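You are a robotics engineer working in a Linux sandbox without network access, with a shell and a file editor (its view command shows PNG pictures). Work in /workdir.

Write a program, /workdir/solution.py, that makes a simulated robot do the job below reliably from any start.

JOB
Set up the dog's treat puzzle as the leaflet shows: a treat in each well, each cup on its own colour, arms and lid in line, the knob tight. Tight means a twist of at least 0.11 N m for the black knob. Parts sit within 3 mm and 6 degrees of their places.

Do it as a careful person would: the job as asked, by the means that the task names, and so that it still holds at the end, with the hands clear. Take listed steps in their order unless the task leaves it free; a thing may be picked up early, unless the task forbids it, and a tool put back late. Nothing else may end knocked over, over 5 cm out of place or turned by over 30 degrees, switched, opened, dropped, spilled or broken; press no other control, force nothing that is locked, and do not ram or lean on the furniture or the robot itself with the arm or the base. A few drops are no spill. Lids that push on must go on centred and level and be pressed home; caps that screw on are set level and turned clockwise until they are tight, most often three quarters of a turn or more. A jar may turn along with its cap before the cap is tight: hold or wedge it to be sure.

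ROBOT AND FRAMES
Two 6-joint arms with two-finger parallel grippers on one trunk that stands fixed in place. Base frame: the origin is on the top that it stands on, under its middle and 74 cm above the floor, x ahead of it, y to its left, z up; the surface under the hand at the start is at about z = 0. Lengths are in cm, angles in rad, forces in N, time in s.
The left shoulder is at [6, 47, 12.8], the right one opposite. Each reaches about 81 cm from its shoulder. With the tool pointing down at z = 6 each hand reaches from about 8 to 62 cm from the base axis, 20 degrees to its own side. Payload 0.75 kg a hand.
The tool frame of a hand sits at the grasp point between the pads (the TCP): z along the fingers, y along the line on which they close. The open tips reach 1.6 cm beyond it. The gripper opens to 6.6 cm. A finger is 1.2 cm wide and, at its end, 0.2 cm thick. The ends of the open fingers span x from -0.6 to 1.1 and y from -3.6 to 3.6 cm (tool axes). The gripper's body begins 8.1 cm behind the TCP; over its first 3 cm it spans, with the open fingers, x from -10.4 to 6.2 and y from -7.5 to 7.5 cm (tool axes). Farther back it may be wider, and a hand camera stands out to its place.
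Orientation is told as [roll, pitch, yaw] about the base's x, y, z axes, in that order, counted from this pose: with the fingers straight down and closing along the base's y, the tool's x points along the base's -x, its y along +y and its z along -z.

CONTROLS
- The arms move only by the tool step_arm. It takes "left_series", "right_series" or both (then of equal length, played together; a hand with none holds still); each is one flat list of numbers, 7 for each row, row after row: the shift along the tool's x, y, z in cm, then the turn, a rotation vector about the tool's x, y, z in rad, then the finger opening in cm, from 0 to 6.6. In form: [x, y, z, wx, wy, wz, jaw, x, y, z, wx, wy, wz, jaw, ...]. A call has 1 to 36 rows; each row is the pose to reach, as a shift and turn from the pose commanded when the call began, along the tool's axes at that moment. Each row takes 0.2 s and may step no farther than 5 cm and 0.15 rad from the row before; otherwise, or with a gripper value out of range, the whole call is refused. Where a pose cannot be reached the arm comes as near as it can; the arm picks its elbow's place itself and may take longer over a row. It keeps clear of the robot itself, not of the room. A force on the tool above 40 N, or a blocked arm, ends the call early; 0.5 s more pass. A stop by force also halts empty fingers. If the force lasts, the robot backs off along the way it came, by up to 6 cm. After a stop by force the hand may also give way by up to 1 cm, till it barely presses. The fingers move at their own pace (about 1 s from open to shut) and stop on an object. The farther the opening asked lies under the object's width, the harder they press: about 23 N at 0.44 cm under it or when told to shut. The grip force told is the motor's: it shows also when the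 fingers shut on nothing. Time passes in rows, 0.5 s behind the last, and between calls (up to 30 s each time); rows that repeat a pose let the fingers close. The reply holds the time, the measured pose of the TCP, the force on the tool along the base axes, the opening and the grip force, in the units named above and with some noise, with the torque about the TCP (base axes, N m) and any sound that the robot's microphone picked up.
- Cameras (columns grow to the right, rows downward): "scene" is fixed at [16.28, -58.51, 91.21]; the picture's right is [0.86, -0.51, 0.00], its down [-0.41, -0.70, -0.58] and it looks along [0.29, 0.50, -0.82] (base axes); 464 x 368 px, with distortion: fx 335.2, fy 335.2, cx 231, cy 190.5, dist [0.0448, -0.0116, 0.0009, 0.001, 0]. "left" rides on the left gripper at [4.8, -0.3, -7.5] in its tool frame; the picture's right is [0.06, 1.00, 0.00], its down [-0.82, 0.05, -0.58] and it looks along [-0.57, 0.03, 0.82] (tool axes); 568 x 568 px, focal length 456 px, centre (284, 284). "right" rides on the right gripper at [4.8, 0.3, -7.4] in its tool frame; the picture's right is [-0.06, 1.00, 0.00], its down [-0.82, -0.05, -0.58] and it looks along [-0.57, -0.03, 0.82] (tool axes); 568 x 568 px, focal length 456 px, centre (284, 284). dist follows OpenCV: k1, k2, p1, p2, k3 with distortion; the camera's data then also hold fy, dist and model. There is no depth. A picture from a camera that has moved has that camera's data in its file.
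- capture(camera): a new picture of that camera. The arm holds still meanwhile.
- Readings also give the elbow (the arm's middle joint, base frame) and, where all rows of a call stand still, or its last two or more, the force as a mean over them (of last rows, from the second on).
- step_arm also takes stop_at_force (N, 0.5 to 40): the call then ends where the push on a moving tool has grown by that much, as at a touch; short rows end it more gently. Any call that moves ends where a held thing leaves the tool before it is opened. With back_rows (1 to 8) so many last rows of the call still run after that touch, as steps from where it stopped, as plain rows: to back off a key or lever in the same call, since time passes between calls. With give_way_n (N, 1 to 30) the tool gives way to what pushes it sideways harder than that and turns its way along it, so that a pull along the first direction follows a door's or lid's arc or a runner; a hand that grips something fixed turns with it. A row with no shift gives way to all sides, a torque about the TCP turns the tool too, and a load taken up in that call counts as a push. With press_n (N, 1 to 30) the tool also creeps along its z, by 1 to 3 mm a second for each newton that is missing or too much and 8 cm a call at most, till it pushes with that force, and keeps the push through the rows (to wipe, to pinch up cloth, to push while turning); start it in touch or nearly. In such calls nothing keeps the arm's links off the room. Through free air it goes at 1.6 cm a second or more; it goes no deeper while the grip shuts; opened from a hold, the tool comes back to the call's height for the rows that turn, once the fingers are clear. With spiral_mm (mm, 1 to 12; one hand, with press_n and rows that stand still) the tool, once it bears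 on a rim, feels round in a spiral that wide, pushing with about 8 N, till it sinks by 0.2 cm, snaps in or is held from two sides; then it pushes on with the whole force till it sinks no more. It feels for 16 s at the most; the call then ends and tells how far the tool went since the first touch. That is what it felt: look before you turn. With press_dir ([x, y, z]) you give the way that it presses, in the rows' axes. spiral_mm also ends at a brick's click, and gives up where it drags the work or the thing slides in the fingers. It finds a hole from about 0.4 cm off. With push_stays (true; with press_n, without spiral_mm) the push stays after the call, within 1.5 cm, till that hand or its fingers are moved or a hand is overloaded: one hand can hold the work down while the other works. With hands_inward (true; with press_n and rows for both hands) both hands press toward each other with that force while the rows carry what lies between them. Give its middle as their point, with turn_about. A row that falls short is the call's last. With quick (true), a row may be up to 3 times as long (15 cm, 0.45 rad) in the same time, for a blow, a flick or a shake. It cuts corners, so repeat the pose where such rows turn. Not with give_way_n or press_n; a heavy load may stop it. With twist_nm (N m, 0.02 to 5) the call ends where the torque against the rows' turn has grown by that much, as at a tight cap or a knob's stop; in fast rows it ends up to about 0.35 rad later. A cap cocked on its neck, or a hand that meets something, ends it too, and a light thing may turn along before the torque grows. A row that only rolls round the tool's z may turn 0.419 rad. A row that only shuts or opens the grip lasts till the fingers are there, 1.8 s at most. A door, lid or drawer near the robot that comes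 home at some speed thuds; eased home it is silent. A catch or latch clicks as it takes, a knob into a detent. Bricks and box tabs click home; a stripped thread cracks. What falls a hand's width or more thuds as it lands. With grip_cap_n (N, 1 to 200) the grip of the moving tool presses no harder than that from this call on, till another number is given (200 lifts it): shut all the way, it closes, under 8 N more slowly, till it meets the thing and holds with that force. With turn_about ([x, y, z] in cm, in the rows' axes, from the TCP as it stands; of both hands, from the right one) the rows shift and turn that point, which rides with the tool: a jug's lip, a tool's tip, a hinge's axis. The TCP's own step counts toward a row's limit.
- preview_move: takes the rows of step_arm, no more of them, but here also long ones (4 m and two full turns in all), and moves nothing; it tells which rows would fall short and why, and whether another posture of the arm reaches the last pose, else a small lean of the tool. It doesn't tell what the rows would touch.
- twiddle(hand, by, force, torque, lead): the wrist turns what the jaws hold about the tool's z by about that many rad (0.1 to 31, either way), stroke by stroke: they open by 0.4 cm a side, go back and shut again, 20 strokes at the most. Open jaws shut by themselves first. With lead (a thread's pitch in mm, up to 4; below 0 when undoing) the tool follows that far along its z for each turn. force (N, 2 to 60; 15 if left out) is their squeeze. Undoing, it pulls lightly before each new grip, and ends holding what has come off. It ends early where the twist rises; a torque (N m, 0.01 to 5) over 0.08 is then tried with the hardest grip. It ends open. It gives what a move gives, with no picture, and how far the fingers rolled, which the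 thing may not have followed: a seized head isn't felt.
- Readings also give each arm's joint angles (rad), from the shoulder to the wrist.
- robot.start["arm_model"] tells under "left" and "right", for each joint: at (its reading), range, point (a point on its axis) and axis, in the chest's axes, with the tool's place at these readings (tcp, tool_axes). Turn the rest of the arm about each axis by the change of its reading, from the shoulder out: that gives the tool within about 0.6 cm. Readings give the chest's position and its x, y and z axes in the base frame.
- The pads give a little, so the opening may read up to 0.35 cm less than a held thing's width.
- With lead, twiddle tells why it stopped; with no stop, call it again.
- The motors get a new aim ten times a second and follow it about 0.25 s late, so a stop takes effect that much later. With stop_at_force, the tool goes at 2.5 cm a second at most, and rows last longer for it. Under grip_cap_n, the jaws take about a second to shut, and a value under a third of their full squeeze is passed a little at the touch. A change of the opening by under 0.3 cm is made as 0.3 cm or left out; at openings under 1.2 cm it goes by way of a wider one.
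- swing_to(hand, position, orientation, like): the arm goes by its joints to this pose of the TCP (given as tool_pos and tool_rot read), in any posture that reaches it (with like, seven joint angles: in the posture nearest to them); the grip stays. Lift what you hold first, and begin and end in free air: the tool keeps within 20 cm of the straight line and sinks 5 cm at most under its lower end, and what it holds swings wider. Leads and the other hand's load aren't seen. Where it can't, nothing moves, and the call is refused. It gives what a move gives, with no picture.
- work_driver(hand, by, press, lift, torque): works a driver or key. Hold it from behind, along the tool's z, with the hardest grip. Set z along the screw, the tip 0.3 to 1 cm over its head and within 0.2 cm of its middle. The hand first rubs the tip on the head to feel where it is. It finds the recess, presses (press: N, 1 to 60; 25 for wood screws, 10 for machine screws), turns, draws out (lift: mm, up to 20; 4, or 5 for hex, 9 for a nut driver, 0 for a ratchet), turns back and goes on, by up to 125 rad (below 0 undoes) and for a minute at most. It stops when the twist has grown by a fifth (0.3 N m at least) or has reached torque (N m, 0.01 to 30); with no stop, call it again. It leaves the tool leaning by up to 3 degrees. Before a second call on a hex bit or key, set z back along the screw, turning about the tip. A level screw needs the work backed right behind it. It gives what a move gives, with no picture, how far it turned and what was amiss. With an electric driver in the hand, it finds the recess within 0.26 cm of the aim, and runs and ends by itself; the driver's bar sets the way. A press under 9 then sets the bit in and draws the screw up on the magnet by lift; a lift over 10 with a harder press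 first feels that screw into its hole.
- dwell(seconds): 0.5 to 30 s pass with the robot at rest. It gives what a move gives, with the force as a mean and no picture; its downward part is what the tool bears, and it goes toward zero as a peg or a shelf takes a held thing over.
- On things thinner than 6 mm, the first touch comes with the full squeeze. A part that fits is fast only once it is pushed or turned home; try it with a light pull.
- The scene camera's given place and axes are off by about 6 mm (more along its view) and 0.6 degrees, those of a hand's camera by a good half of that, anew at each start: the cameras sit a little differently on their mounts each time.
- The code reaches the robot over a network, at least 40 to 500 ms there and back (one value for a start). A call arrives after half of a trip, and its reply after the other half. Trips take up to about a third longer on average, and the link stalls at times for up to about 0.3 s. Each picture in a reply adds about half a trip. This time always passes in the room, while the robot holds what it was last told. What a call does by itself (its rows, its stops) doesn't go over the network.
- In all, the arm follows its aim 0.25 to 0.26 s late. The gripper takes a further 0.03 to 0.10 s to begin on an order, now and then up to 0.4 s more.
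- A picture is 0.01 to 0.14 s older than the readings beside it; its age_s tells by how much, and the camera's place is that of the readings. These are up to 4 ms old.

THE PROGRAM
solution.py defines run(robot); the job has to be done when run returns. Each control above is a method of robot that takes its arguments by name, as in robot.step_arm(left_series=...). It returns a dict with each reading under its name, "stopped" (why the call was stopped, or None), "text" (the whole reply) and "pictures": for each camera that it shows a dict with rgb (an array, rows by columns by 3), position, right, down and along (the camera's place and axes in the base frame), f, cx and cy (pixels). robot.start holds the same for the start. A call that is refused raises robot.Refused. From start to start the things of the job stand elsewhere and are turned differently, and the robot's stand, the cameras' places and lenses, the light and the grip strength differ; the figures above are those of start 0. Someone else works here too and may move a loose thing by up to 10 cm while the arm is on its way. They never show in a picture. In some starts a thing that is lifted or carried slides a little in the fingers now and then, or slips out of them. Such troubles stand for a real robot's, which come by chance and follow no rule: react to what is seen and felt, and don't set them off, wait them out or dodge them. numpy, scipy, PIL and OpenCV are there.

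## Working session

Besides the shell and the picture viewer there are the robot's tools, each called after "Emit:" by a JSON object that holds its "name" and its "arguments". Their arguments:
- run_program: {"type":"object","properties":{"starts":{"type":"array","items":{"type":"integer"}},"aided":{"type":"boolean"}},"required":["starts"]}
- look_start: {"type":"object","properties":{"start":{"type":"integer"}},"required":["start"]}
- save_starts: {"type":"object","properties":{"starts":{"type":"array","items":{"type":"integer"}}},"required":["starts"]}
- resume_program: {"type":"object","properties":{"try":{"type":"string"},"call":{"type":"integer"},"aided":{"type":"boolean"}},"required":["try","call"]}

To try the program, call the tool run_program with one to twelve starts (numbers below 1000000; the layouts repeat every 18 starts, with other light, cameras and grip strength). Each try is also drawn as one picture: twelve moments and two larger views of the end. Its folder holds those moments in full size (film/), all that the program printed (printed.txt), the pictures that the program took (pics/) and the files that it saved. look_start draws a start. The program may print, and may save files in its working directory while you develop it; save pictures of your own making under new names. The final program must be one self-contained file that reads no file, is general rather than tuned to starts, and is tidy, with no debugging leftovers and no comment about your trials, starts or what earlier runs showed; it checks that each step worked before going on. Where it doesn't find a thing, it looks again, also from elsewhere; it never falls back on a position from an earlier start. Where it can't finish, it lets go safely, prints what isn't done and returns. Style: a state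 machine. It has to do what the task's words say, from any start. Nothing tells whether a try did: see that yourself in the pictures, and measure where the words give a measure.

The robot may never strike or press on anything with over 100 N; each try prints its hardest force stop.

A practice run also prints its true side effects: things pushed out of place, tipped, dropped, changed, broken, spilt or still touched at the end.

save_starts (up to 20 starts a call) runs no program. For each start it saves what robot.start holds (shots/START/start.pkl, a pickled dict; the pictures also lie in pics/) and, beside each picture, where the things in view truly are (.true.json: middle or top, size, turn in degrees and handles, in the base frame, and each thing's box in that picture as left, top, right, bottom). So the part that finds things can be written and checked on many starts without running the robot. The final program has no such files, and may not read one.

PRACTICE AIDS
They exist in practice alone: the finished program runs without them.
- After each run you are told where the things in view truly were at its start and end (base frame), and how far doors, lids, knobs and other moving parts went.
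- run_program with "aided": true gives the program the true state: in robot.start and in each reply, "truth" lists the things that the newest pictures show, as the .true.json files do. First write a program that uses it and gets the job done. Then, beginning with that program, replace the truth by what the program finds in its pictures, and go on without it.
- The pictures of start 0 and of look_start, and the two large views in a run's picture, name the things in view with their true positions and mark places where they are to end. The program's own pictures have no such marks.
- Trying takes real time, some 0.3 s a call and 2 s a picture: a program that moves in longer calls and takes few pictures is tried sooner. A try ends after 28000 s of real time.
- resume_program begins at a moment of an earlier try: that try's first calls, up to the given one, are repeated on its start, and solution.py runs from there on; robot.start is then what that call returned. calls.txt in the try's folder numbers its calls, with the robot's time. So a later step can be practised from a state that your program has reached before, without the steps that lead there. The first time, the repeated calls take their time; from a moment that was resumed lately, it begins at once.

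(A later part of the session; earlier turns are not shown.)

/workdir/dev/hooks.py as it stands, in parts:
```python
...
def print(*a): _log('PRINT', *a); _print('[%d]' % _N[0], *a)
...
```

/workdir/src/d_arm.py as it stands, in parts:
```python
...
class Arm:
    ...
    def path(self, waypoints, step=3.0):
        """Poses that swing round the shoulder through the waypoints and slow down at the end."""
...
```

```bash
cd /workdir && sed -n 1,360p src/h_job.py
```

```text
# ---------------------------------------------------------------- the job

class Job(Rig):
    """The state machine: each state is a method that returns the next one."""

    TRIES = 8           # setbacks in one step
    PATIENCE = 200      # states in one step
    FRESH_STARTS = 2    # new surveys when a step leads nowhere
    TIGHT = 0.17        # N m over the twist of the freely turning knob
    ASKEW = 0.07        # rad by which board, arms and lid may differ
    COMB = 5.2          # this far from the post the layers are squeezed into line
    RIM_GAP = 0.4       # the fingertips stay this far over a well

    def __init__(self, robot):
        super().__init__(robot)
        self.steps = leaflet()
        self.knob = next(step for step in self.steps if step.name == "knob")
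        self.task = self.step = self.part = self.stance = self.spot = self.origin = self.stroke = self.lost_at = None
        self.setbacks = self.effort = self.fumbles = self.fresh_starts = 0
        self.ruled_out, self.pictures, self.free_twists = [], [], []
        self.is_tight = False

    @property
    def hand(self):
        return self.stance.hand

    def run(self):
        state = self.survey
        while state:
            self.effort += 1
            try:
                if self.setbacks > self.TRIES or self.effort > self.PATIENCE:
                    raise GiveUp("this step keeps failing")
                state = state()
            except (Setback, self.robot.Refused) as trouble:
                print(trouble)
                self.setbacks += 1
                state = self.recover
            except GiveUp as reason:
                print(reason)
                state = self.start_afresh if self.fresh_starts < self.FRESH_STARTS else self.give_up()
                self.setbacks = self.effort = 0

    # getting to know the table

    def survey(self):
        for hand in self.hands:
            self.park(hand)
        self.pictures, self.calibration.board_has_moved = [], False
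        for hand in self.hands:
            pictures, hand.jaw = [], FULL_OPENING
            for azimuth in self.SURVEY:
                self.go(hand, hand.arm.outlook(azimuth * hand.arm.side, 22, 30, -0.2))
                pictures.append(hand.snap())
            if not hand.learn_camera(pictures):
                raise Setback(f"the {hand.name} camera doesn't show its fingers well")
            self.pictures += [(hand, picture) for picture in pictures]
            for picture in pictures:
                self.see_board(hand, hand.view(picture), [])
        return self.calibrate

    def calibrate(self):
        if not self.knows_board:
            self.find_board(self.hands)
        for hand in reversed(self.hands):
            good = 0
            for place in self.BOARD_VIEWS:
                for _, view in self.looks([(hand, viewpoint(hand, self.scene.board[0], *place))]):
                    fit = self.see_board(hand, view, [])
                    good += bool(fit and fit.information.any())
                if good == 5:
                    break
            if good < 3:
                self.find_board([hand])
                raise Setback(f"the {hand.name} hand has seen too little of the board")
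        return self.survey if self.calibration.board_has_moved else self.take_stock

    def take_stock(self):
        views = [hand.view(picture) for hand, picture in self.pictures]
        sightings = [sighting for view in views for sighting in self.scene.sightings(view, SHAPES)]
        self.scene.loose, self.scene.walls = [], Scene.ROBOT
        self.scene.adopt(sightings)
        self.scene.map_table(views)
        self.scene.loose = []
        self.scene.adopt(sightings)
        return self.next_step

    # choosing what to do

    def steps_left(self):
        return [step for step in self.steps if step not in self.scene.placed]

    def with_stack(self, obstacles):
        layers = [apply(self.scene.seat(step), SHAPES[step.name].top) for step in self.steps if step.entry == POST_TOP]
        return np.vstack([obstacles, *layers])

    def picks(self, part, obstacles):
        return [best_stance(grip, part.shape, part.pose, part.shape.bite + 2.0, obstacles, self.ruled_out)
                for grip in grips(self.hands, part.shape)]

    def gets_shut_in(self, part):
        """Whether a loose part is much harder to take once the stack stands."""
        if self.knob in self.scene.placed or norm(part.pose[0] - self.scene.board[0]) > 24:
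            return False
        obstacles = self.scene.obstacles(but=part)
        return least_cost(self.picks(part, self.with_stack(obstacles))) > least_cost(self.picks(part, obstacles)) + 3.0

    def next_step(self):
        """Keeps to the leaflet's order, but first moves aside what the stack would shut in."""
        placed, turns = self.scene.placed, self.scene.turns()
        urgent = {part.name: part for part in self.scene.loose if self.gets_shut_in(part)}
        is_askew = np.ptp([0.0, *turns.values()]) > self.ASKEW * (1 if self.is_tight else 2)
        tasks = [(layer, self.square) for layer in turns if is_askew]
        tasks += [(self.knob, self.reach_knob)] * (self.knob in placed and not self.is_tight)
        tasks += [(step, self.locate) for step in sorted(self.steps_left(), key=lambda step: step.name not in urgent)]
        tasks += [(None, self.review)]
        if tasks[0] != self.task:
            self.task, self.setbacks, self.effort, self.ruled_out = tasks[0], 0, 0, []
        self.step, state = self.task
        self.part = placed.get(self.step) or urgent.get(self.step and self.step.name, self.part)
        return state

    def candidates(self):
        return [part for part in self.scene.loose if part.name == self.step.name]

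    def search(self, places):
        for hand, view in self.looks(places):
            self.see_board(hand, view, [])
            if self.scene.adopt(self.scene.sightings(view, [self.step.name], strays=True)):
                break

    def locate(self):
        """Looks for the step's part, first where it was last known to be."""
        lost_at, self.lost_at = self.lost_at, None
        board, hands = self.scene.board[0], self.nearest_first(self.origin[0]) if self.origin else self.hands
        if lost_at is not None:
            hands = self.nearest_first(lost_at)
            self.search(self.places_round(lost_at, hands[:1])[:5])
        if not self.candidates():
            self.search(self.places_anywhere(hands[:1]) + self.places_round(board, self.nearest_first(board)[:1])
                        + self.places_anywhere(hands[1:]))
        if not self.candidates():
            raise GiveUp(f"no {self.step.name} can be found")
        for part in self.candidates():
            if part.shape.ends and not part.shape.is_round:
                self.search(self.places_along(part.pose))
        return self.plan

    def goal(self):
        """Where the step's part is to be let go, and the height from which it has to go straight down."""
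        shape, seat = SHAPES[self.step.name], self.scene.seat(self.step)
        lowest = self.step.rim + self.RIM_GAP + shape.bite - shape.height
        return raised(seat, max(0.0, lowest - seat[0][2])), self.step.entry

    def target(self):
        return (self.spot, 1.0) if self.spot else self.goal()

    def stances(self, pose, entry, obstacles, among=None):
        shape = self.part.shape
        return [best_stance(grip, shape, pose, entry + 0.8 - pose[0][2], obstacles, self.ruled_out)
                for grip in among or grips(self.hands, shape)]

    def seatings(self, obstacles):
        """The stances at the goal; a part goes onto the post only if it is held by its middle."""
        return [replace(put, cost=np.inf) if put.along else put for put in self.stances(*self.goal(), obstacles)]

    def resting_place(self, picks, puts, obstacles):
        """The best spot on the table to set the part down at and take it anew: (cost, pick, spot)."""
        shape, room = self.part.shape, self.scene.room(self.part)
        picks = easiest(picks)
        shoulders = [[way.hand.arm.shoulder for way in ways] for ways in (picks, easiest(puts))]
        best, spots, obstacles = (np.inf, None, None), [], self.with_stack(obstacles)
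        if not all(shoulders):
            return best
        for i, j in np.argwhere(room[::2, ::2] > shape.half_width + 1.0) * 2:
            for yaw in [0.0] if shape.is_round else np.arange(6) * np.pi / 6:
                ends = np.outer([-1, 1], rz(yaw)[:2, 0]) * (shape.half_length - shape.half_width) + [i, j]
                if ndimage.map_coordinates(room, ends.T, order=1).min() > shape.half_width + 1.0:
                    spot = upright(*self.scene.CELLS[i, j], yaw)
                    reach = max(norm(np.array(side) - spot[0], axis=1).min() for side in shoulders)
                    spots.append((max(reach, 50.0) - 0.5 * min(room[i, j], 7.0), spot))
        for _, spot in sorted(spots, key=lambda spot: spot[0])[:40]:
            cost, pick = best_move(picks, self.stances(spot, 2.0, obstacles, picks))
            if cost < best[0]:
                cost += best_move(self.stances(spot, 2.0, obstacles), puts)[0]
                best = min(best, (cost, pick, spot), key=lambda way: way[0])
        return best

    def plan(self):
        shoulder = self.nearest_first(np.mean([part.pose[0] for part in self.candidates()], axis=0))[0].arm.shoulder

        def rank(part):
            """First the part already chosen, then one that has fallen on the puzzle, then those in the tray."""
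            is_low = part.pose[0][2] < 1.5
            return part is not self.part, is_low, not self.scene.is_in_tray(part), norm(part.pose[0] - shoulder)

        for self.part in sorted(self.candidates(), key=rank):
            obstacles = self.scene.obstacles(but=self.part)
            picks = self.picks(self.part, obstacles)
            self.stance, self.spot = min(picks, key=lambda pick: pick.cost), None
            if self.stance.cost == np.inf:
                continue
            if self.part.shape.is_tipped:
                return self.approach
            puts = self.seatings(obstacles)
            if min(put.cost for put in puts) == np.inf:
                raise GiveUp(f"no hand can bring the {self.step.name} {self.step.where}")
            cost, self.stance = best_move(picks, puts) if self.step is self.steps_left()[0] else (np.inf, None)
            if cost > 3.0:
                detour, pick, spot = self.resting_place(picks, puts, obstacles)
                if detour + 1.5 < cost:
                    cost, self.stance, self.spot = detour, pick, spot
            if cost < np.inf:
                return self.approach
        raise GiveUp(f"no hand can take the {self.step.name}")

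    # taking a part

    def yaw_at(self, pose):
        """The stance's heading, made to agree with a long part at a pose."""
        return self.stance.yaw + (0.0 if self.part.shape.is_round else wrap(heading(pose[1]) - self.stance.yaw, np.pi))

    def pick_pose(self):
        pose = self.part.pose
        return grip_pose(self.part.shape, pose, self.yaw_at(pose), self.stance.tilt, self.stance.along)

    def refit(self, view, slack):
        shape, pose = self.part.shape, self.part.pose
        hidden = self.scene.clutter(view, shape, pose[0][2] + 0.8 * shape.height)
        return fit_resting(view, shape, pose, slack, hidden, may_lean=lean(pose[1]) > 0.03)

    def rule_out(self, tool):
        self.ruled_out.append((self.hand.name, tool))

    def approach(self):
        hand, part, shape = self.hand, self.part, self.part.shape
        hand.jaw = jaw_for(shape)
        self.go(hand, backed(self.pick_pose(), shape.bite + 4.5))
        if not hand.can_reach(self.pick_pose()):
            self.rule_out(self.pick_pose())
            return self.plan
        view = hand.look()
        fit = self.refit(view, 1.0)
        if fit.match > 0.7 and fit.seen > 0.25:
            was, part.pose = part.pose, fit.pose
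            turned_by = 0.0 if shape.is_round else abs(wrap(heading(part.pose[1]) - heading(was[1]), np.pi))
            return self.plan if norm(part.pose[0] - was[0]) > 1.5 or turned_by > 0.15 else self.grasp
        self.scene.loose = [other for other in self.scene.loose if other.name != part.name]
        self.scene.adopt(self.scene.sightings(view, [part.name], strays=True))
        if not self.candidates():
            self.lost_at = part.pose[0]
            self.rule_out(self.pick_pose())
            raise Setback(f"the {part.name} isn't where it was")
        self.part = min(self.candidates(), key=lambda other: norm(other.pose[0] - part.pose[0]))
        return self.plan

    def grasp(self):
        hand, part, shape = self.hand, self.part, self.part.shape
        self.rule_out(self.pick_pose())             # unless it works
        hand.nudge(raised(self.pick_pose(), shape.bite + 1.2), TIP)
        fit = self.refit(hand.look(), 0.4)
        if norm(fit.twist[:3]) > 0.6 or fit.match < (0.35 if norm(fit.twist[:3]) < 0.25 else 0.55):
            raise Setback(f"the {part.name} has moved")
        part.pose = fit.pose
        hand.settle(raised(self.pick_pose(), shape.bite + 0.5), TIP, 0.2, 0.35)
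        if shape.bite > 0.8:
            hand.nudge(raised(self.pick_pose(), 0.6), TIP)
        hand.settle(self.pick_pose(), TIP, 0.12, 0.15)
        hand.shut(shape.squeeze)
        if not hand.fits_round(shape):
            raise Setback(f"the fingers missed the {part.name}")
        self.ruled_out.pop()
        self.origin, self.fumbles = hand.tool, 0
        lever = (shape.height - shape.bite / 2) * UP
        held = compose(invert(hand.tool), part.pose)
        axes = attitude(0.0, -np.arcsin(held[1][0, 2])).T
        self.scene.loose.remove(part)
        part.shape = shape if shape.is_tipped else SHAPES[part.name]
        part.pose, hand.load = (apply(held, lever) * [1.0, 0.0, 1.0] - axes @ lever, axes), part
        hand.slide(raised(hand.tool, 2.5))
        hand.look()
        return self.carry

    # putting it in its place

    def tool_over(self, z):
        """The tool's pose with the part upright over its target, its underside at a height."""
        pose = self.target()[0]
        return compose(upright(*pose[0][:2], z, self.yaw_at(pose)), invert(self.part.pose))

    def underside(self):
        return apply(self.hand.tool, self.part.pose[0])[2]

    def set_aside(self):
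        """Chooses a spot at which the part in the hand is put down to be taken anew."""
        obstacles = self.scene.obstacles()
        self.spot = self.resting_place([replace(self.stance, cost=0.0)], self.seatings(obstacles), obstacles)[2]
        if self.spot is None:
            raise GiveUp(f"no hand can bring the {self.step.name} {self.step.where}")
        return self.carry

    def righting_pose(self):
        """The tool's pose that sets a tipped part down in the open, turned about the line of the jaws if it can be."""
        hand, part, room = self.hand, self.part, self.scene.room(self.part)
        tilt = RIGHTED_TILT if self.stance.tilt in RIGHTING_TILTS else 0.0
        lowest = np.vstack([apply(part.pose, part.shape.hull), LOW_CORNERS]) @ attitude(0.0, tilt)[2]
        obstacles, ways = self.scene.obstacles(), []
        for (i, j), turn in product(np.argwhere(room[::3, ::3] > part.shape.half_width + 1.0) * 3, (-2, 2, -1, 1, 0)):
            spot = self.scene.CELLS[i, j]
            tool = spot + (0.2 - lowest.min()) * UP, attitude(hand.arm.azimuth(spot) + turn * np.pi / 4, tilt)
            if 28 < norm((spot - hand.arm.shoulder)[:2]) < 54 and hand.margin(tool) > 0.1:
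                space = min(room[i, j], 8.0) + 0.5 * min(norm(self.scene.walls - spot, axis=1).min(), 20.0)
                ways.append((0.1 * norm(spot - hand.tool[0]) - space - 3.0 * abs(turn), tool))
        best = np.inf, None
        for cost, tool in sorted(ways, key=lambda way: way[0]):
            if cost > best[0]:
                break
            next_grips = [(tool[0], attitude(heading(tool[1]) + turn, RIGHTING_TILTS[1])) for turn in (0.0, np.pi)]
            gaps = [gripper_gap(obstacles, pose, FULL_OPENING) for pose in (tool, backed(tool, 5.0), *next_grips)]
            cost += 3.0 * np.clip(2.0 - np.array(gaps), 0.0, 2.0).sum()
            if min(gaps[:2]) > 0.8 and cost < best[0]:
                best = cost, tool
        if best[1] is None:
            raise GiveUp(f"there is no room to stand the {part.name} up")
        return best[1]

    def stand_up(self):
        """Sets a tipped part down so that it falls on its next face, and looks how it came to rest."""
        hand, tool = self.hand, self.righting_pose()
        self.go(hand, raised(tool, 4.0))
        hand.settle(raised(tool, 0.6), TIP, 1.0, 0.4)
        hand.nudge(tool, TIP, touching=True)
        hand.open(jaw_for(self.part.shape))
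        hand.load, self.lost_at = None, apply(hand.tool, TIP) * [1.0, 1.0, 0.0]
        hand.slide(raised(backed(hand.tool, 4.0), 3.0))
        return self.locate

    def carry(self):
        if self.part.shape.is_tipped:
            return self.stand_up
        hand, (pose, entry), obstacles = self.hand, self.target(), self.scene.obstacles()
        [put] = self.stances(pose, entry, obstacles, [self.stance])
        if put.cost == np.inf:
            return self.set_aside
        self.stance = put
        self.go(hand, self.tool_over(entry + 4.5))
        if not hand.can_reach(self.tool_over(pose[0][2])):
            self.rule_out(self.tool_over(pose[0][2]))
            return self.carry
        view = hand.look()
        if not self.spot:
            fit = self.see_board(hand, view)
            if fit is None or fit.slack(10.0) > 0.1:
                view = self.find_board([hand])
            self.see_layers(view)
            if norm(self.target()[0][0] - pose[0]) > 1.0:
                return self.carry
            if norm(hand.miss(self.tool_over(entry + 4.5), self.part.pose[0])) > 4.0:
                self.go(hand, self.tool_over(entry + 4.5))
        return self.lower
```

```bash
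cd /workdir && python3 dev/vw.py 045_start180 | head -30
```

```text
5 left [25.85 56.43 29.77] []
7 left [27.81 47.21 30.09] []
9 left [25.79 37.38 30.05] []
11 left [19.94 29.67 30.07] [('board', np.float64(0.92))]
13 left [12.15 26.82 30.69] [('board', np.float64(0.32)), ('board', np.float64(0.88))]
16 right [ 25.8  -56.71  30.04] [('board', np.float64(0.0))]
18 right [ 27.72 -47.1   30.24] [('board', np.float64(0.0))]
20 right [ 26.01 -37.41  29.74] [('board', np.float64(0.05)), ('board', np.float64(0.7))]
22 right [ 19.53 -29.88  30.15] [('board', np.float64(0.12)), ('board', np.float64(0.56)), ('board', np.float64(1.0))]
24 right [ 11.84 -25.73  30.37] [('board', np.float64(1.0))]
26 right [36.22 -8.14 21.91] [('board', np.float64(1.0))]
28 right [40.84 -8.16 14.66] [('board', np.float64(0.96))]
31 right [33.24 -7.76 24.28] [('board', np.float64(1.0))]
33 right [36.09 -8.75 18.51] [('board', np.float64(0.95))]
35 right [ 37.06 -10.5   26.66] [('board', np.float64(1.0))]
38 left [33.41  6.15 21.86] [('board', np.float64(0.11)), ('board', np.float64(0.91))]
40 left [32.31 -1.94 14.36] [('board', np.float64(1.0))]
43 left [33.55  7.93 24.13] [('board', np.float64(0.91))]
45 left [32.07  6.17 18.48] [('board', np.float64(0.97))]
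47 left [30.67  5.72 26.54] [('board', np.float64(1.0))]
51 left [25.56 56.59 30.11] [('orange arm', np.float64(0.03))]
53 left [27.92 47.19 30.15] [('knob', np.float64(0.4)), ('treat', np.float64(0.76)), ('green cup', np.float64(0.25))]
55 left [25.93 37.6  29.92] [('knob', np.float64(1.0)), ('treat', np.float64(0.8)), ('treat', np.float64(0.45))]
57 left [19.8  29.84 29.93] [('treat', np.float64(0.73)), ('treat', np.float64(0.8)), ('green cup', np.float64(0.04))]
59 left [10.97 25.48 29.82] [('knob', np.float64(0.52)), ('treat', np.float64(0.82)), ('red cup', np.float64(1.0))]
62 right [ 25.61 -56.3   29.97] [('knob', np.float64(0.08))]
64 right [ 28.19 -46.89  30.01] [('treat', np.float64(1.0)), ('yellow cup', np.float64(1.0)), ('green cup', np.float64(1.0))]
66 right [ 25.79 -37.31  30.  ] [('treat', np.float64(1.0)), ('yellow cup', np.float64(1.0)), ('green cup', np.float64(1.0))]
68 right [ 19.77 -29.51  29.73] [('red cup', np.float64(1.0)), ('blue cup', np.float64(1.0)), ('green cup', np.float64(1.0))]
70 right [ 10.89 -25.53  29.98] [('red cup', np.float64(1.0)), ('blue cup', np.float64(1.0)), ('green cup', np.float64(1.0))]Exception ignored on flushing sys.stdout:
BrokenPipeError: [Errno 32] Broken pipe
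```

```bash
cd /workdir && cat src/d_arm.py src/e_hand.py
```

```text
# ---------------------------------------------------------------- the arms

class Arm:
    """Kinematics of one arm, in the frame of its own readings."""

    LEAST_BEND = 0.24

    def __init__(self, start, name):
        model = start["arm_model"][name]
        points = np.array(model["point"])
        upper = points[3] - points[1]
        self.shoulder = points[1] + start["chest position"]
        self.upper, self.fore, self.hand = norm(upper), norm(points[5] - points[3]), norm(model["tcp"] - points[5])
        self.bend = np.arctan2(np.cross(UP, upper) @ model["axis"][1], upper[2]) - model["at"][1]
        self.limits = np.array(model["range"])[[0, 1, 3, 4, 5, 6]]
        self.limits[4, 0] = 0.15                    # a straight wrist may flip over
        self.side = np.sign(self.shoulder[1])

    def forward(self, q):
        swivel = rz(q[0])
        fore = swivel @ ry(q[1] + q[2])
        tool = fore @ rz(q[3]) @ ry(q[4]) @ rz(q[5])
        upper = swivel @ ry(q[1] + self.bend)
        return self.shoulder + self.upper * upper[:, 2] + self.fore * fore[:, 2] + self.hand * tool[:, 2], tool

    def inverse(self, pose):
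        wrist = pose[0] - self.hand * pose[1][:, 2] - self.shoulder
        cosine = (wrist @ wrist - self.upper ** 2 - self.fore ** 2) / (2 * self.upper * self.fore)
        elbow = np.arccos(np.clip(cosine, -1.0, 1.0))
        swivel = np.arctan2(wrist[1], wrist[0])
        lift = (np.arctan2(norm(wrist[:2]), wrist[2]) - self.bend
                - np.arctan2(self.fore * np.sin(elbow), self.upper + self.fore * np.cos(elbow)))
        w = (rz(swivel) @ ry(lift + elbow + self.bend)).T @ pose[1]
        return np.array([swivel, lift, elbow + self.bend, np.arctan2(w[1, 2], w[0, 2]),
                         np.arccos(np.clip(w[2, 2], -1.0, 1.0)), np.arctan2(w[2, 1], -w[2, 0])])

    def margin(self, q):
        """How far the joints are from their limits and the elbow from being stretched."""
        elbow = 0.4 * (q[2] - self.bend - self.LEAST_BEND)
        return min((q - self.limits[:, 0]).min(), (self.limits[:, 1] - q).min(), elbow)

    def loads(self, q):
        """Levers of the weight about shoulder and elbow, as shares of the longest."""
        fore, hand = np.sin(q[1] + q[2]), np.sin(q[1] + q[2] + q[4])
        return np.array([0.55 * np.sin(q[1] + self.bend) + 0.35 * fore + 0.1 * hand, 0.8 * fore + 0.2 * hand])

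    def crowds_foot(self, tool):
        """The robot keeps a low gripper off the arm's foot; only the camera's side may come close."""
        body = tool[0] - 7.0 * tool[1][:, 2]
        is_narrow = abs(wrap(heading(tool[1]) - self.azimuth(body))) < 0.15 and tool[1][2, 0] > -0.01
        return norm((body - self.shoulder)[:2]) < (15.5 if is_narrow else 18.3)

    def azimuth(self, point):
        return np.arctan2(point[1] - self.shoulder[1], point[0] - self.shoulder[0])

    def to_polar(self, pose):
        """Azimuth and radius about the shoulder, height, heading from the azimuth, and lean."""
        azimuth, yaw = self.azimuth(pose[0]), heading(pose[1])
        return np.r_[azimuth, norm((pose[0] - self.shoulder)[:2]), pose[0][2], wrap(yaw - azimuth),
                     rlog(rz(-yaw) @ pose[1] @ DOWN)]

    def from_polar(self, v):
        position = np.r_[self.shoulder[:2] + v[1] * np.array([np.cos(v[0]), np.sin(v[0])]), v[2]]
        return position, rz(v[0] + v[3]) @ rexp(v[4:]) @ DOWN

    def outlook(self, azimuth, radius, z, tilt):
        return self.from_polar(np.r_[azimuth, radius, z, 0.0, 0.0, -tilt, 0.0])

    def within_reach(self, pose, spare=0.0):
        """The pose, drawn in towards the shoulder as far as the arm's length demands."""
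        wrist = pose[0] - self.hand * pose[1][:, 2] - self.shoulder
        longest = (self.upper + self.fore) * np.cos(self.LEAST_BEND / 2) - spare
        excess = norm(wrist[:2]) - np.sqrt(max(longest ** 2 - wrist[2] ** 2, 100.0))
        return pose[0] - max(excess, 0.0) * np.r_[wrist[:2], 0.0] / norm(wrist[:2]), pose[1]

    def path(self, waypoints, step=3.0):
        """Poses that swing round the shoulder through the waypoints and slow down at the end."""
        corners = [self.to_polar(pose) for pose in waypoints]
        points = corners[:1]
        for a, b in zip(corners, corners[1:]):
            d = b - a
            rows = max(norm([d[0] * max(a[1], b[1]), d[1], d[2]]) / step, (abs(d[0] + d[3]) + norm(d[4:])) / 0.09)
            points += list(np.linspace(a, b, int(np.ceil(rows - 1e-3)) + 1)[1:])
        points = points + corners[-1:] if len(points) == 1 else points
        points.insert(-1, 0.3 * points[-2] + 0.7 * points[-1])
        return [self.within_reach(self.from_polar(v)) for v in points[1:]]


class Friction:
    """Kalman filter over how far an arm's joints trail their command.

    Per joint: the middle of its dead band, and the band's width as a share of the usual.
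    """

    SLIP = np.array([2.0, 3.0, 3.0, 2.5, 2.5, 2.5]) / 1000
    SPREAD = np.array([4.0, 12.0, 8.0, 4.0, 5.0, 4.0]) / 1000

    def __init__(self, arm):
        self.arm = arm
        self.state = np.r_[np.zeros(6), np.ones(6)]
        self.cov = np.diag(np.r_[self.SPREAD, [0.3] * 6] ** 2)

    def usual(self, q):
        """Middle and half width of the dead bands; both grow with the arm's reach."""
        radius = norm((self.arm.forward(q)[0] - self.arm.shoulder)[:2])
        middle = [0.0, np.interp(radius, [25, 60], [-1.0, -28.0]), 0.0, 0.0, 0.0, 0.0]
        band = [4.5, np.interp(radius, [25, 52], [7.0, 12.0]), 7.5, 3.0, 3.5, 4.5]
        return np.array(middle) / 1000, np.array(band) / 1000

    def lag(self, q, way):
        middle, band = self.usual(q)
        return middle + self.state[:6] + way * band * self.state[6:]

    def reset(self):
        self.state[:6], self.cov[:6], self.cov[:, :6] = 0.0, 0.0, 0.0
        self.cov[:6, :6] = np.diag(2 * self.SPREAD) ** 2

    def learn(self, start, q, aim, way):
        """Takes in a move from start to q, which drove the joints the given ways towards aim."""
        self.cov[:6, :6] += np.diag(self.SPREAD ** 2 * (0.01 + norm(q - start) ** 2))
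        surprise = aim - q - self.lag(q, way)
        driven = (way != 0) & ((way * (q - start) > 0.002) | (way * surprise > 0))
        stretch = 0.04 / (self.arm.upper * np.sin(max(q[2] - self.arm.bend, 0.2) / 2))
        play = stretch * np.array([0.0, -0.5, 1.0, 0.0, -0.5, 0.0])
        noise = (np.diag(self.SLIP ** 2) + np.outer(play, play))[np.ix_(driven, driven)]
        slope = np.c_[np.eye(6), np.diag(way * self.usual(q)[1])][driven]
        gain = self.cov @ slope.T @ np.linalg.inv(slope @ self.cov @ slope.T + noise)
        self.state += gain @ surprise[driven]
        self.state[6:] = np.clip(self.state[6:], 0.3, 2.5)
        self.cov -= gain @ slope @ self.cov


class Calibration:
    """Kalman filter over the errors of both arms and the pose of the board.

    Per arm: six joint offsets, two sags, the shift of its foot, and shift and turn of its camera.
    """

    SPREAD = np.r_[0.02, 0.012, 0.012, 0.05, 0.025, 0.05, 0.01, 0.01, 0.3, 0.3, 0.2, [0.04] * 3, [0.006] * 3]
    VIEW_NOISE = np.diag(np.square([0.04] * 3 + [0.002] * 3))
    BOARD_DRIFT = (0.05, 0.05, 0.002)
    SIZE = len(SPREAD)

    def __init__(self):
        self.state = np.zeros(2 * self.SIZE + 3)
        self.cov = np.diag(np.square(np.r_[self.SPREAD, self.SPREAD, 1.0, 1.0, 1.0]))
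        self.board_has_moved = False

    def of(self, index, state=None):
        return (self.state if state is None else state)[index * self.SIZE:(index + 1) * self.SIZE]

    @property
    def board(self):
        x, y, yaw = self.state[-3:]
        return upright(x, y, 0.0, yaw)

    def update(self, hand, view, fit, known):
        """Takes in a fit of the board, made about the view's tool point; False if it makes no sense."""
        pivot, camera = view.tool[0], view.camera
        weight = fit.information @ np.linalg.inv(np.eye(6) + self.VIEW_NOISE @ fit.information)

        def miss(state):
            x, y, yaw = state[-3:]
            expected = compose(camera, compose(invert(hand.poses(view.reading, state)[1]), upright(x, y, 0.0, yaw)))
            change = compose(fit.pose, invert(expected))
            return np.r_[apply(change, pivot) - pivot, rlog(change[1])]

        for has_moved in (False, True)[not known:]:
            prior, cov = self.state.copy(), self.cov.copy()
            if has_moved:
                prior[-3:] = *fit.pose[0][:2], heading(fit.pose[1])
            cov[-3:, -3:] += np.diag(np.square([5.0, 5.0, 0.3] if has_moved else self.BOARD_DRIFT))
            state, firmness = prior, np.linalg.inv(cov)
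            for _ in range(2):
                residual = miss(state)
                slope = np.column_stack([(residual - miss(state + 1e-4 * e)) / 1e-4 for e in np.eye(len(state))])
                cov = np.linalg.inv(firmness + slope.T @ weight @ slope)
                state = prior + cov @ slope.T @ weight @ (residual + slope @ (state - prior))
            residual = miss(state)
            strain = residual @ weight @ residual + (state - prior) @ firmness @ (state - prior)
            if strain < 50:
                self.board_has_moved |= known and has_moved
                self.state, self.cov = state, (cov + cov.T) / 2
                view.tool, view.camera = hand.poses(view.reading)
                return True
        return False


# ---------------------------------------------------------------- a hand

class Setback(Exception):
    """Something went wrong that another try may mend."""


class Hand:
    """An arm with its gripper and camera, moved by calibrated poses."""

    STICKY = np.array([2.0, 2.0, 2.0, 1.8, 1.8, 5.0]) / 1000    # smaller joint steps are left out
    LEAN = 0.02
    SLIPS = [(0.0, -0.25, 0.0), (0.0, -0.6, 0.0), (0.0, 0.35, 0.0), (0.6, 0.0, 0.0), (-0.6, 0.0, 0.0)]    # x, z, pitch
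    SWINGS = list(product([0.0], (0.0, -0.4), (0.15, -0.15, 0.35, -0.35)))

    def __init__(self, robot, index, name, calibration):
        self.robot, self.index, self.name, self.calibration = robot, index, name, calibration
        self.arm = Arm(robot.start, name)
        self.friction = Friction(self.arm)
        self.note(robot.start)
        self.mount = compose(invert(self.reading), self.camera_of(robot.start["pictures"][name]))
        self.mount_error = np.zeros(6)
        self.gains = np.ones(3)
        self.jaw, self.load = FULL_OPENING, None
        self.forget_command()

    # what the readings mean

    @staticmethod
    def camera_of(picture):
        u, _, v = np.linalg.svd(np.c_[picture["right"], picture["down"], picture["along"]])
        return np.array(picture["position"], float), u @ v

    def note(self, reply):
        axes = Rotation.from_euler("xyz", reply[self.name + "_tool_rot"]).as_matrix() @ DOWN
        self.reading = np.array(reply[self.name + "_tool_pos"], float), axes
        self.opening = reply[self.name + "_opening"]
        self.twist = -axes[:, 2] @ reply[self.name + "_moment"] / max(abs(axes[2, 2]), 0.5)

    @property
    def joints(self):
        return self.arm.inverse(self.reading)

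    @property
    def tool(self):
        return self.tool_at(self.joints)

    def offsets(self, q, errors):
        return errors[:6] + np.r_[0.0, errors[6:8] * self.arm.loads(q), 0.0, 0.0, 0.0]

    def tool_at(self, q, state=None):
        errors = self.calibration.of(self.index, state)
        position, axes = self.arm.forward(q + self.offsets(q, errors))
        return position + errors[8:11], axes

    def joints_for(self, pose):
        errors = self.calibration.of(self.index)
        q = self.arm.inverse((pose[0] - errors[8:11], pose[1]))
        return q - self.offsets(q, errors)

    def poses(self, reading, state=None):
        """The poses of tool and camera that belong to a reading."""
        twist = self.mount_error + self.calibration.of(self.index, state)[11:]
        tool = self.tool_at(self.arm.inverse(reading), state)
        return tool, compose(tool, (self.mount[0] + twist[:3], rexp(twist[3:]) @ self.mount[1]))

    def margin(self, pose):
        return self.arm.margin(self.joints_for(pose))

    # the camera

    def snap(self):
        return dict(self.robot.capture(camera=self.name)["pictures"][self.name], reading=self.reading)

    def view(self, picture):
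        view = View(picture, self.gains, picture["reading"], *self.poses(picture["reading"]))
        view.hide_fingers(self.opening)
        return view

    def look(self):
        """A new view, in which the load is measured and then counts as hidden."""
        view = self.view(self.snap())
        if self.load:
            self.measure_load(view)
            view.cover(apply(compose(view.tool, self.load.pose), self.load.shape.hull), 4, view.hidden)
        return view

    def fits_round(self, shape):
        return -0.55 < self.opening - 2 * shape.half_width < 0.3

    def measure_load(self, view):
        """Finds how the load sits, also if it has slid or swung in the fingers."""
        shape, pose = self.load.shape, compose(view.tool, self.load.pose)
        if not self.fits_round(shape):
            raise Setback(f"the {self.load.name} has slipped out")
        pads = apply(view.tool, [shape.pad, 0.0, TIP[2] - shape.bite / 2])
        model = replace(shape, colour=None, outline=None) if shape.is_round else shape
        turns = [0.003, 0.003, 0.003] if shape.is_round else [0.01, 0.05, 0.02]

        def attempt(shifts, x=0.0, z=0.0, pitch=0.0):
            turn = rexp(pitch * pose[1][:, 1])
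            guess = pads + turn @ (pose[0] - pads) + pose[1] @ [x, 0.0, z], turn @ pose[1]
            return fit_shape(view, model, guess, shifts + turns, 14, pose[1], pads)

        best = attempt([0.3, 0.07, 0.08])
        score = best.match - 0.2 * (norm(best.twist[:3]) > 0.15)
        for x, z, pitch in self.SLIPS + self.SWINGS * (not shape.is_round):
            if score > 0.8:
                break
            fit = attempt([0.1, 0.07, 0.25], x, z, pitch)
            if fit.match > score + 0.1:
                best, score = fit, fit.match
        if best.match > 0.55:
            self.load.pose = compose(invert(view.tool), best.pose)
        return best

    def learn_camera(self, pictures):
        """Takes white balance and the camera's true place from pictures of the table with open fingers."""
        self.gains = table_gains(pictures)
        twists = [fit_mount(View(picture, self.gains, None, None, self.mount), self.opening) for picture in pictures]
        twists = [twist for twist in twists if twist is not None]
        if twists:
            self.mount_error = np.median(twists, axis=0)
        return bool(twists)

    # moving

    def forget_command(self):
        self.friction.reset()
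        self.command = self.arm.forward(self.joints + self.friction.lag(self.joints, 0.0))

    def row(self, pose):
        shift, turn = compose(invert(self.command), pose)
        return [float(value) for value in (*shift, *rlog(turn), self.jaw)]

    def send(self, commands, **options):
        rows = [np.array(self.row(pose)) for pose in commands]
        parts = 1 + int(max(norm(rows[0][:3]) / 4.5, norm(rows[0][3:6]) / 0.14))
        rows[:0] = [rows[0] * ([k / parts] * 6 + [1.0]) for k in range(1, parts)]
        reply = self.robot.step_arm(**{self.name + "_series": np.concatenate(rows).tolist()}, **options)
        self.note(reply)
        self.command = commands[-1]
        if reply["stopped"] or "out of reach" in reply["text"]:
            self.forget_command()
        if reply["stopped"]:
            raise Setback(f"the {self.name} hand was stopped: {reply['stopped']}")

    def follow(self, targets, touching=False):
        """Plays joint targets, leading each joint that has to move by its friction."""
        start, way, commands = self.joints, np.zeros(6), []
        last, aim = start.copy(), self.arm.inverse(self.command)
        for q in targets:
            moves = np.abs(q - last) > np.where(way * (q - last) > 0, 0.0, self.STICKY)
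            way[moves], last[moves] = np.sign(q - last)[moves], q[moves]
            aim = np.where(way != 0, last + self.friction.lag(q, way), aim)
            commands.append(self.arm.forward(aim))
        self.send(commands)
        if not touching:
            self.friction.learn(start, self.joints, aim, way)
            if np.abs(self.friction.state[:6]).max() > 0.05:
                self.forget_command()

    def travel(self, path, touching=False):
        for i in range(0, len(path), 24):
            self.follow([self.joints_for(pose) for pose in path[i:i + 24]], touching)

    def roll(self, angle):
        """Turns the last joint alone."""
        calls = int(np.ceil(abs(angle) / 3.0))
        for _ in range(calls):
            turns = np.linspace(0.0, angle / calls, 2 + int(abs(angle) / calls / 0.3))[1:]
            self.follow(self.joints + np.outer(turns, np.eye(6)[5]), touching=True)

    def slide(self, pose, step=1.5):
        self.travel(self.arm.path([self.tool, pose], step))

    def miss(self, pose, point):
        return apply(pose, point) - apply(self.tool, point)

    def nudge(self, pose, point, height=0.0, touching=False):
        """A short move that brings a point of the tool to where it is at a pose.

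        The big joints move in jerks, so they stay where the wrist can make up for them.
        """
        start, q, goal = self.joints, self.joints_for(pose), apply(pose, point)

        def error(joints):
            tool = self.tool_at(joints)
            return np.r_[(goal - apply(tool, point))[:2], wrap(heading(pose[1]) - heading(tool[1]))]

        for stay in ([0, 1, 2], [1, 2], [0], []):
            end = q.copy()
            end[stay] = start[stay]
            slope = np.column_stack([(error(end) - error(end + 1e-4 * e)) / 1e-4 for e in np.eye(6)[3:]])
            end[3:] += np.linalg.solve(slope.T @ slope + 1e-3 * np.eye(3), slope.T @ error(end))
            tool = self.tool_at(end)
            is_level = 1 not in stay or abs(goal - apply(tool, point))[2] < height
            if is_level and norm(rlog(pose[1].T @ tool[1])) < self.LEAN:
                break
        step = end - start
        rows = min(24, 1 + int(max(norm(pose[0] - self.tool[0]) / 0.5, np.abs(step).max() / 0.06)))
        run_up = end - np.sign(step) * (np.abs(step) > self.STICKY) * [0.0, 0.0, 0.0, 0.012, 0.012, 0.0]
        small = 1 in stay and np.abs(step).max() < 0.01
        self.follow([run_up, run_up, end] if small else np.linspace(start, end, rows + 1)[1:], touching)

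    def settle(self, pose, point, tolerance, height):
        """Nudges until a point of the tool is where it would be at the pose, asking less as it takes longer."""
        misses = []
        for ease in (0.0, 0.0, 0.01, 0.02, 0.03, 0.05, 0.07, 0.1, 0.12, 0.12):
            miss, turn = self.miss(pose, point), norm(rlog(pose[1].T @ self.tool[1]))
            if norm(miss[:2]) < tolerance + ease and abs(miss[2]) < height + 1.5 * ease and turn < 0.03 + ease / 4:
                return
            misses.append(norm(miss))
            if len(misses) > 2 and min(misses[-2:]) > 0.8 or len(misses) == 10:
                break
            self.nudge(pose, point, height)
        raise Setback(f"the {self.name} hand doesn't come to rest where it should")

    def feel_for_hole(self):
        """Presses the load down lightly and moves it in a small spiral until it sinks."""
        down = [float(value) for value in -self.command[1][2]]
        series = {self.name + "_series": self.row(self.command) * 3}
        self.note(self.robot.step_arm(**series, press_n=4, spiral_mm=3, press_dir=down))
        self.forget_command()

    def shut(self, squeeze):
        self.jaw = 0.0
        self.send([self.command] * 2, grip_cap_n=squeeze)

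    def open(self, opening):
        self.jaw = opening
        for _ in range(4):
            self.send([self.command] * 2)
            if self.opening > opening - 0.35:
                return
        raise Setback(f"the {self.name} fingers don't open")

    def let_go(self):
        if self.jaw == 0.0:
            self.open(min(self.opening + 1.5, FULL_OPENING))
        self.load = None

    def pause(self):
        self.send([self.command] * 3)

    def feel_twist(self):
        """The torque about the vertical that works against a clockwise turn."""
        self.pause()
        return self.twist

    def can_reach(self, pose):
        """Asks the robot, which also keeps clear of its own body."""
        row = self.row(self.arm.forward(self.joints_for(pose)))
        return "every row is in reach" in self.robot.preview_move(**{self.name + "_series": row})
```

```bash
cd /workdir && python3 dev/vw.py 045_start180 11 13 38 43 57- 66- 121 171
```

```text
(no output)
```

View /workdir/dev/v.png

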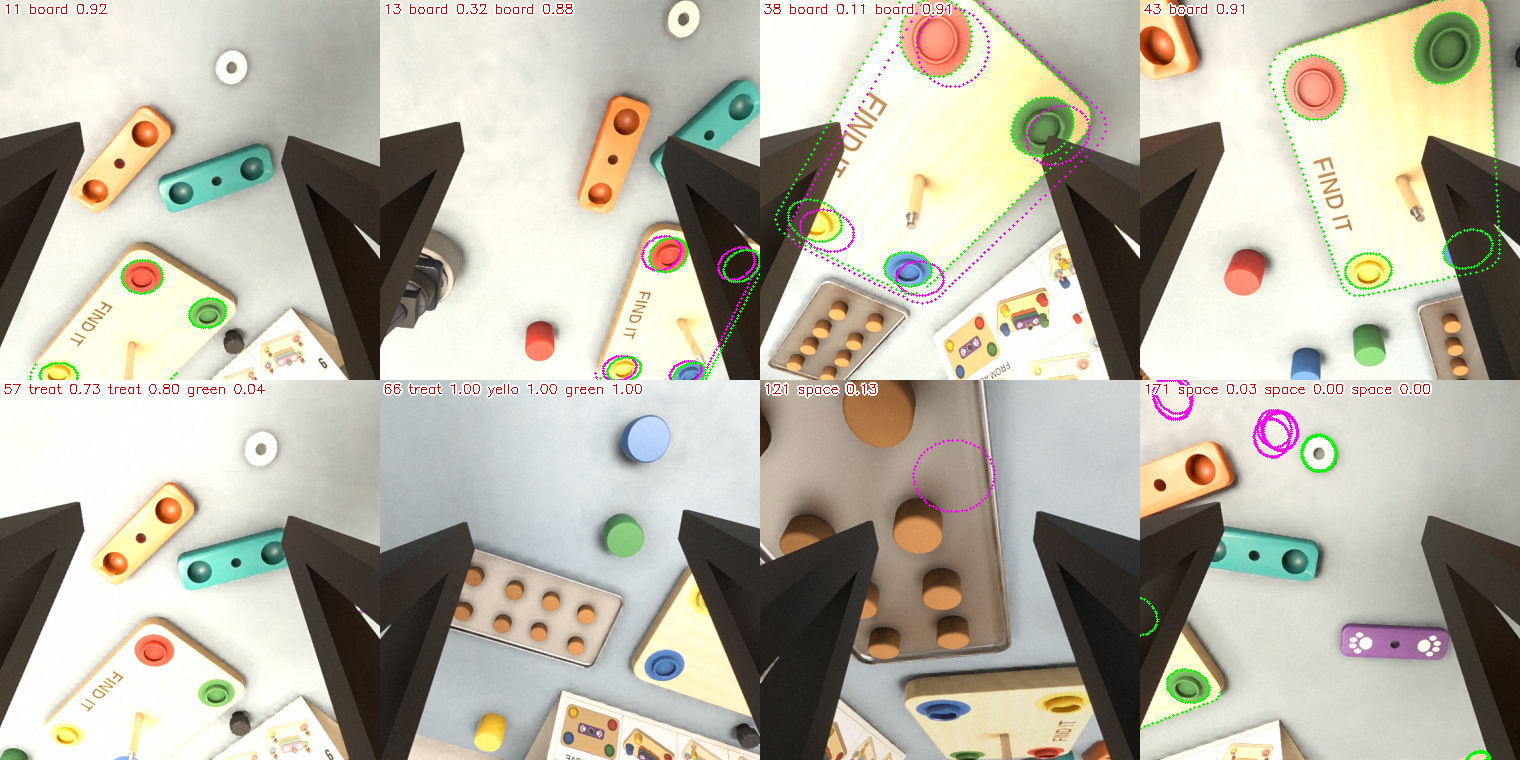

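```bash
cd /workdir && cat dev/snap.py; cat dev/stock.py; cat dev/glare.py; cat > dev/expo.py <<'E'
import glob,cv2,numpy as np,os,re
rows=[];seen=set()
for d in sorted(glob.glob('/workdir/runs/*_start*'))[::-1]:
    s=int(d.split('start')[-1].split('_')[0])
    if s in seen: continue
    ok=False
    for hand in('left','right'):
        fs=sorted(glob.glob(d+f'/pics/*_{hand}.png'),key=lambda p:int(os.path.basename(p).split('_')[0]))[1:6]
        if len(fs)<5: continue
        px=np.vstack([cv2.imread(f)[:300:4,120:450:4,::-1].reshape(-1,3) for f in fs]).astype(float)
        g=px[(px.min(1)>70)&(px.max(1)<245)]
        r=np.median(g/g[:,2:],0)
        rows.append((np.median(px.max(1)),np.mean(px.min(1)>245),np.mean(px.max(1)>250),r[0],r[1],os.path.basename(d),hand)); ok=True
    if ok: seen.add(s)
rows.sort()
print(len(rows))
for r in rows[:6]+rows[-22:]: print('%.0f blown %.2f anyclip %.2f  r/b %.2f g/b %.2f %s %s'%r)
a=np.array([r[:5] for r in rows]); print(np.percentile(a,[0,5,25,50,75,95,100],axis=0).round(2))
E
python3 dev/expo.py
```

```text
import pickle,sys,glob
src=''.join(open(f).read() for f in sorted(glob.glob('/workdir/src/[a-z]_*.py')))
exec(src)
np.set_printoptions(precision=2,suppress=True,linewidth=200)
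h=open('/workdir/dev/hooks.py').read(); exec(h[h.index('def _unflat'):h.index('def _wrap')])
class Rob: Refused=Exception
_D={}
def snaps(run):
    if run not in _D: _D[run]=pickle.load(open(f'/workdir/runs/{run}/log.pkl','rb'))['S']
    return _D[run]
def job(run,call,idx=-1):
    n,name,f=[s for s in snaps(run) if s[0]==call][idx]
    j=_unflat(f,Rob(),{}); j.at=name; return j
"""stock.py RUNS: take_stock again with today's source, against what the run found"""
exec(open('/workdir/dev/snap.py').read())
import sys; sys.path.insert(0,'/workdir/dev')
import vw
from collections import Counter
for r in sys.argv[1:]:
    S=snaps(r); i=[i for i,s in enumerate(S) if s[1]=='take_stock'][0]; j=_unflat(S[i][2],Rob(),{}); old=_unflat(S[i+1][2],Rob(),{}).scene.loose; R=vw.load(r)
    j.scene.bare,j.scene.tray=np.zeros((2,*j.scene.CELLS.shape[:2]),bool)
    for h,p in j.pictures: p['rgb']=cv2.imread(R[p['call']]['file'])[...,::-1].copy()
    j.take_stock(); new=j.scene.loose
    d=lambda A,B:[(p.name,p.pose[0].round(1).tolist()) for p in A if not any(q.name==p.name and norm(q.pose[0]-p.pose[0])<1 for q in B)]
    c=Counter(p.name for p in new)
    print(r[-3:],len(old),len(new),'treats',c['treat'],'in tray',sum(p.name=='treat' and j.scene.is_in_tray(p) for p in new),'missing',[n for n in SHAPES if not c[n]],'gone',d(old,new),'new',d(new,old))
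"""all board fits with a low match: diag sheet"""
import sys; sys.path.insert(0,'/workdir/dev')
from vw import load,mk,diag,sheet,draw
exec(open('/workdir/dev/snap.py').read())
def cases(runs,lo=0.45,hi=0.8,minseen=0.06):
    for run in runs:
        R=load(run)
        for c,r in R.items():
            f=[x for x in r['fits'] if x[0]=='board']
            if c>24 and f and lo<max(x[2] for x in f[:2])<hi and f[0][3]>minseen:
                n=max(s[0] for s in snaps(run) if s[0]<c); j=job(run,n)
                v=mk(r); hand=[h for h in j.hands if h.name==r['hand']][0]
                if hand.load: v.cover(apply(compose(v.tool,hand.load.pose),hand.load.shape.hull),4,v.hidden)
                best=max(f[:2],key=lambda x:x[2]) if f[0][2]<0.45 else f[0]
                v.camera=best[4]
                yield run,c,v,best,j.scene.hidden(v,j.scene.on_board())
if __name__=='__main__':
    ims=[diag(v,BOARD,b[1],None,450,'%s %d %.2f'%(run[-3:],c,b[2]),hid) for run,c,v,b,hid in cases(sys.argv[1:],minseen=0.2)]
    print(len(ims)); sheet(ims[:12],4)
212
138 blown 0.00 anyclip 0.00  r/b 0.83 g/b 0.91 032_start114 right
142 blown 0.00 anyclip 0.00  r/b 0.90 g/b 0.97 036_start132 right
144 blown 0.00 anyclip 0.00  r/b 0.90 g/b 0.95 032_start114 left
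148 blown 0.00 anyclip 0.01  r/b 0.96 g/b 0.99 040_start160 right
150 blown 0.00 anyclip 0.01  r/b 0.89 g/b 0.98 042_start155 right
152 blown 0.00 anyclip 0.00  r/b 0.94 g/b 0.99 036_start132 left
215 blown 0.00 anyclip 0.02  r/b 0.88 g/b 0.97 036_start137 right
216 blown 0.02 anyclip 0.03  r/b 0.86 g/b 0.92 040_start156 right
218 blown 0.01 anyclip 0.11  r/b 0.85 g/b 0.94 035_start120 left
219 blown 0.01 anyclip 0.11  r/b 0.79 g/b 0.91 045_start175 left
220 blown 0.00 anyclip 0.08  r/b 0.82 g/b 0.91 024_start13 right
220 blown 0.00 anyclip 0.13  r/b 0.84 g/b 0.93 036_start141 left
221 blown 0.00 anyclip 0.02  r/b 0.89 g/b 0.96 045_start183 left
221 blown 0.01 anyclip 0.13  r/b 0.82 g/b 0.90 040_start157 left
222 blown 0.00 anyclip 0.03  r/b 0.86 g/b 0.94 036_start133 right
222 blown 0.01 anyclip 0.24  r/b 0.84 g/b 0.92 040_start157 right
222 blown 0.04 anyclip 0.13  r/b 0.91 g/b 0.95 035_start123 right
223 blown 0.21 anyclip 0.27  r/b 1.03 g/b 1.04 041_start167 left
225 blown 0.00 anyclip 0.03  r/b 0.82 g/b 0.90 029_start3 left
226 blown 0.00 anyclip 0.09  r/b 0.81 g/b 0.89 040_start152 right
228 blown 0.00 anyclip 0.09  r/b 0.84 g/b 0.92 006_start20 right
228 blown 0.01 anyclip 0.24  r/b 0.74 g/b 0.87 029_start1 left
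232 blown 0.00 anyclip 0.17  r/b 0.86 g/b 0.93 035_start123 left
232 blown 0.01 anyclip 0.33  r/b 0.83 g/b 0.93 041_start169 left
243 blown 0.00 anyclip 0.40  r/b 0.81 g/b 0.91 031_start115 right
244 blown 0.01 anyclip 0.40  r/b 0.81 g/b 0.90 045_start177 left
247 blown 0.01 anyclip 0.46  r/b 0.74 g/b 0.85 040_start156 left
253 blown 0.03 anyclip 0.59  r/b 0.78 g/b 0.90 024_start9 right
[[1.3800e+02 0.0000e+00 0.0000e+00 7.3000e-01 8.5000e-01]
 [1.6010e+02 0.0000e+00 0.0000e+00 8.0000e-01 9.0000e-01]
 [1.7775e+02 0.0000e+00 0.0000e+00 8.5000e-01 9.3000e-01]
 [1.9000e+02 0.0000e+00 1.0000e-02 8.8000e-01 9.6000e-01]
 [2.0400e+02 0.0000e+00 3.0000e-02 9.2000e-01 9.8000e-01]
 [2.2245e+02 1.0000e-02 1.3000e-01 9.8000e-01 1.0100e+00]
 [2.5300e+02 2.1000e-01 5.9000e-01 1.0500e+00 1.0500e+00]]
```

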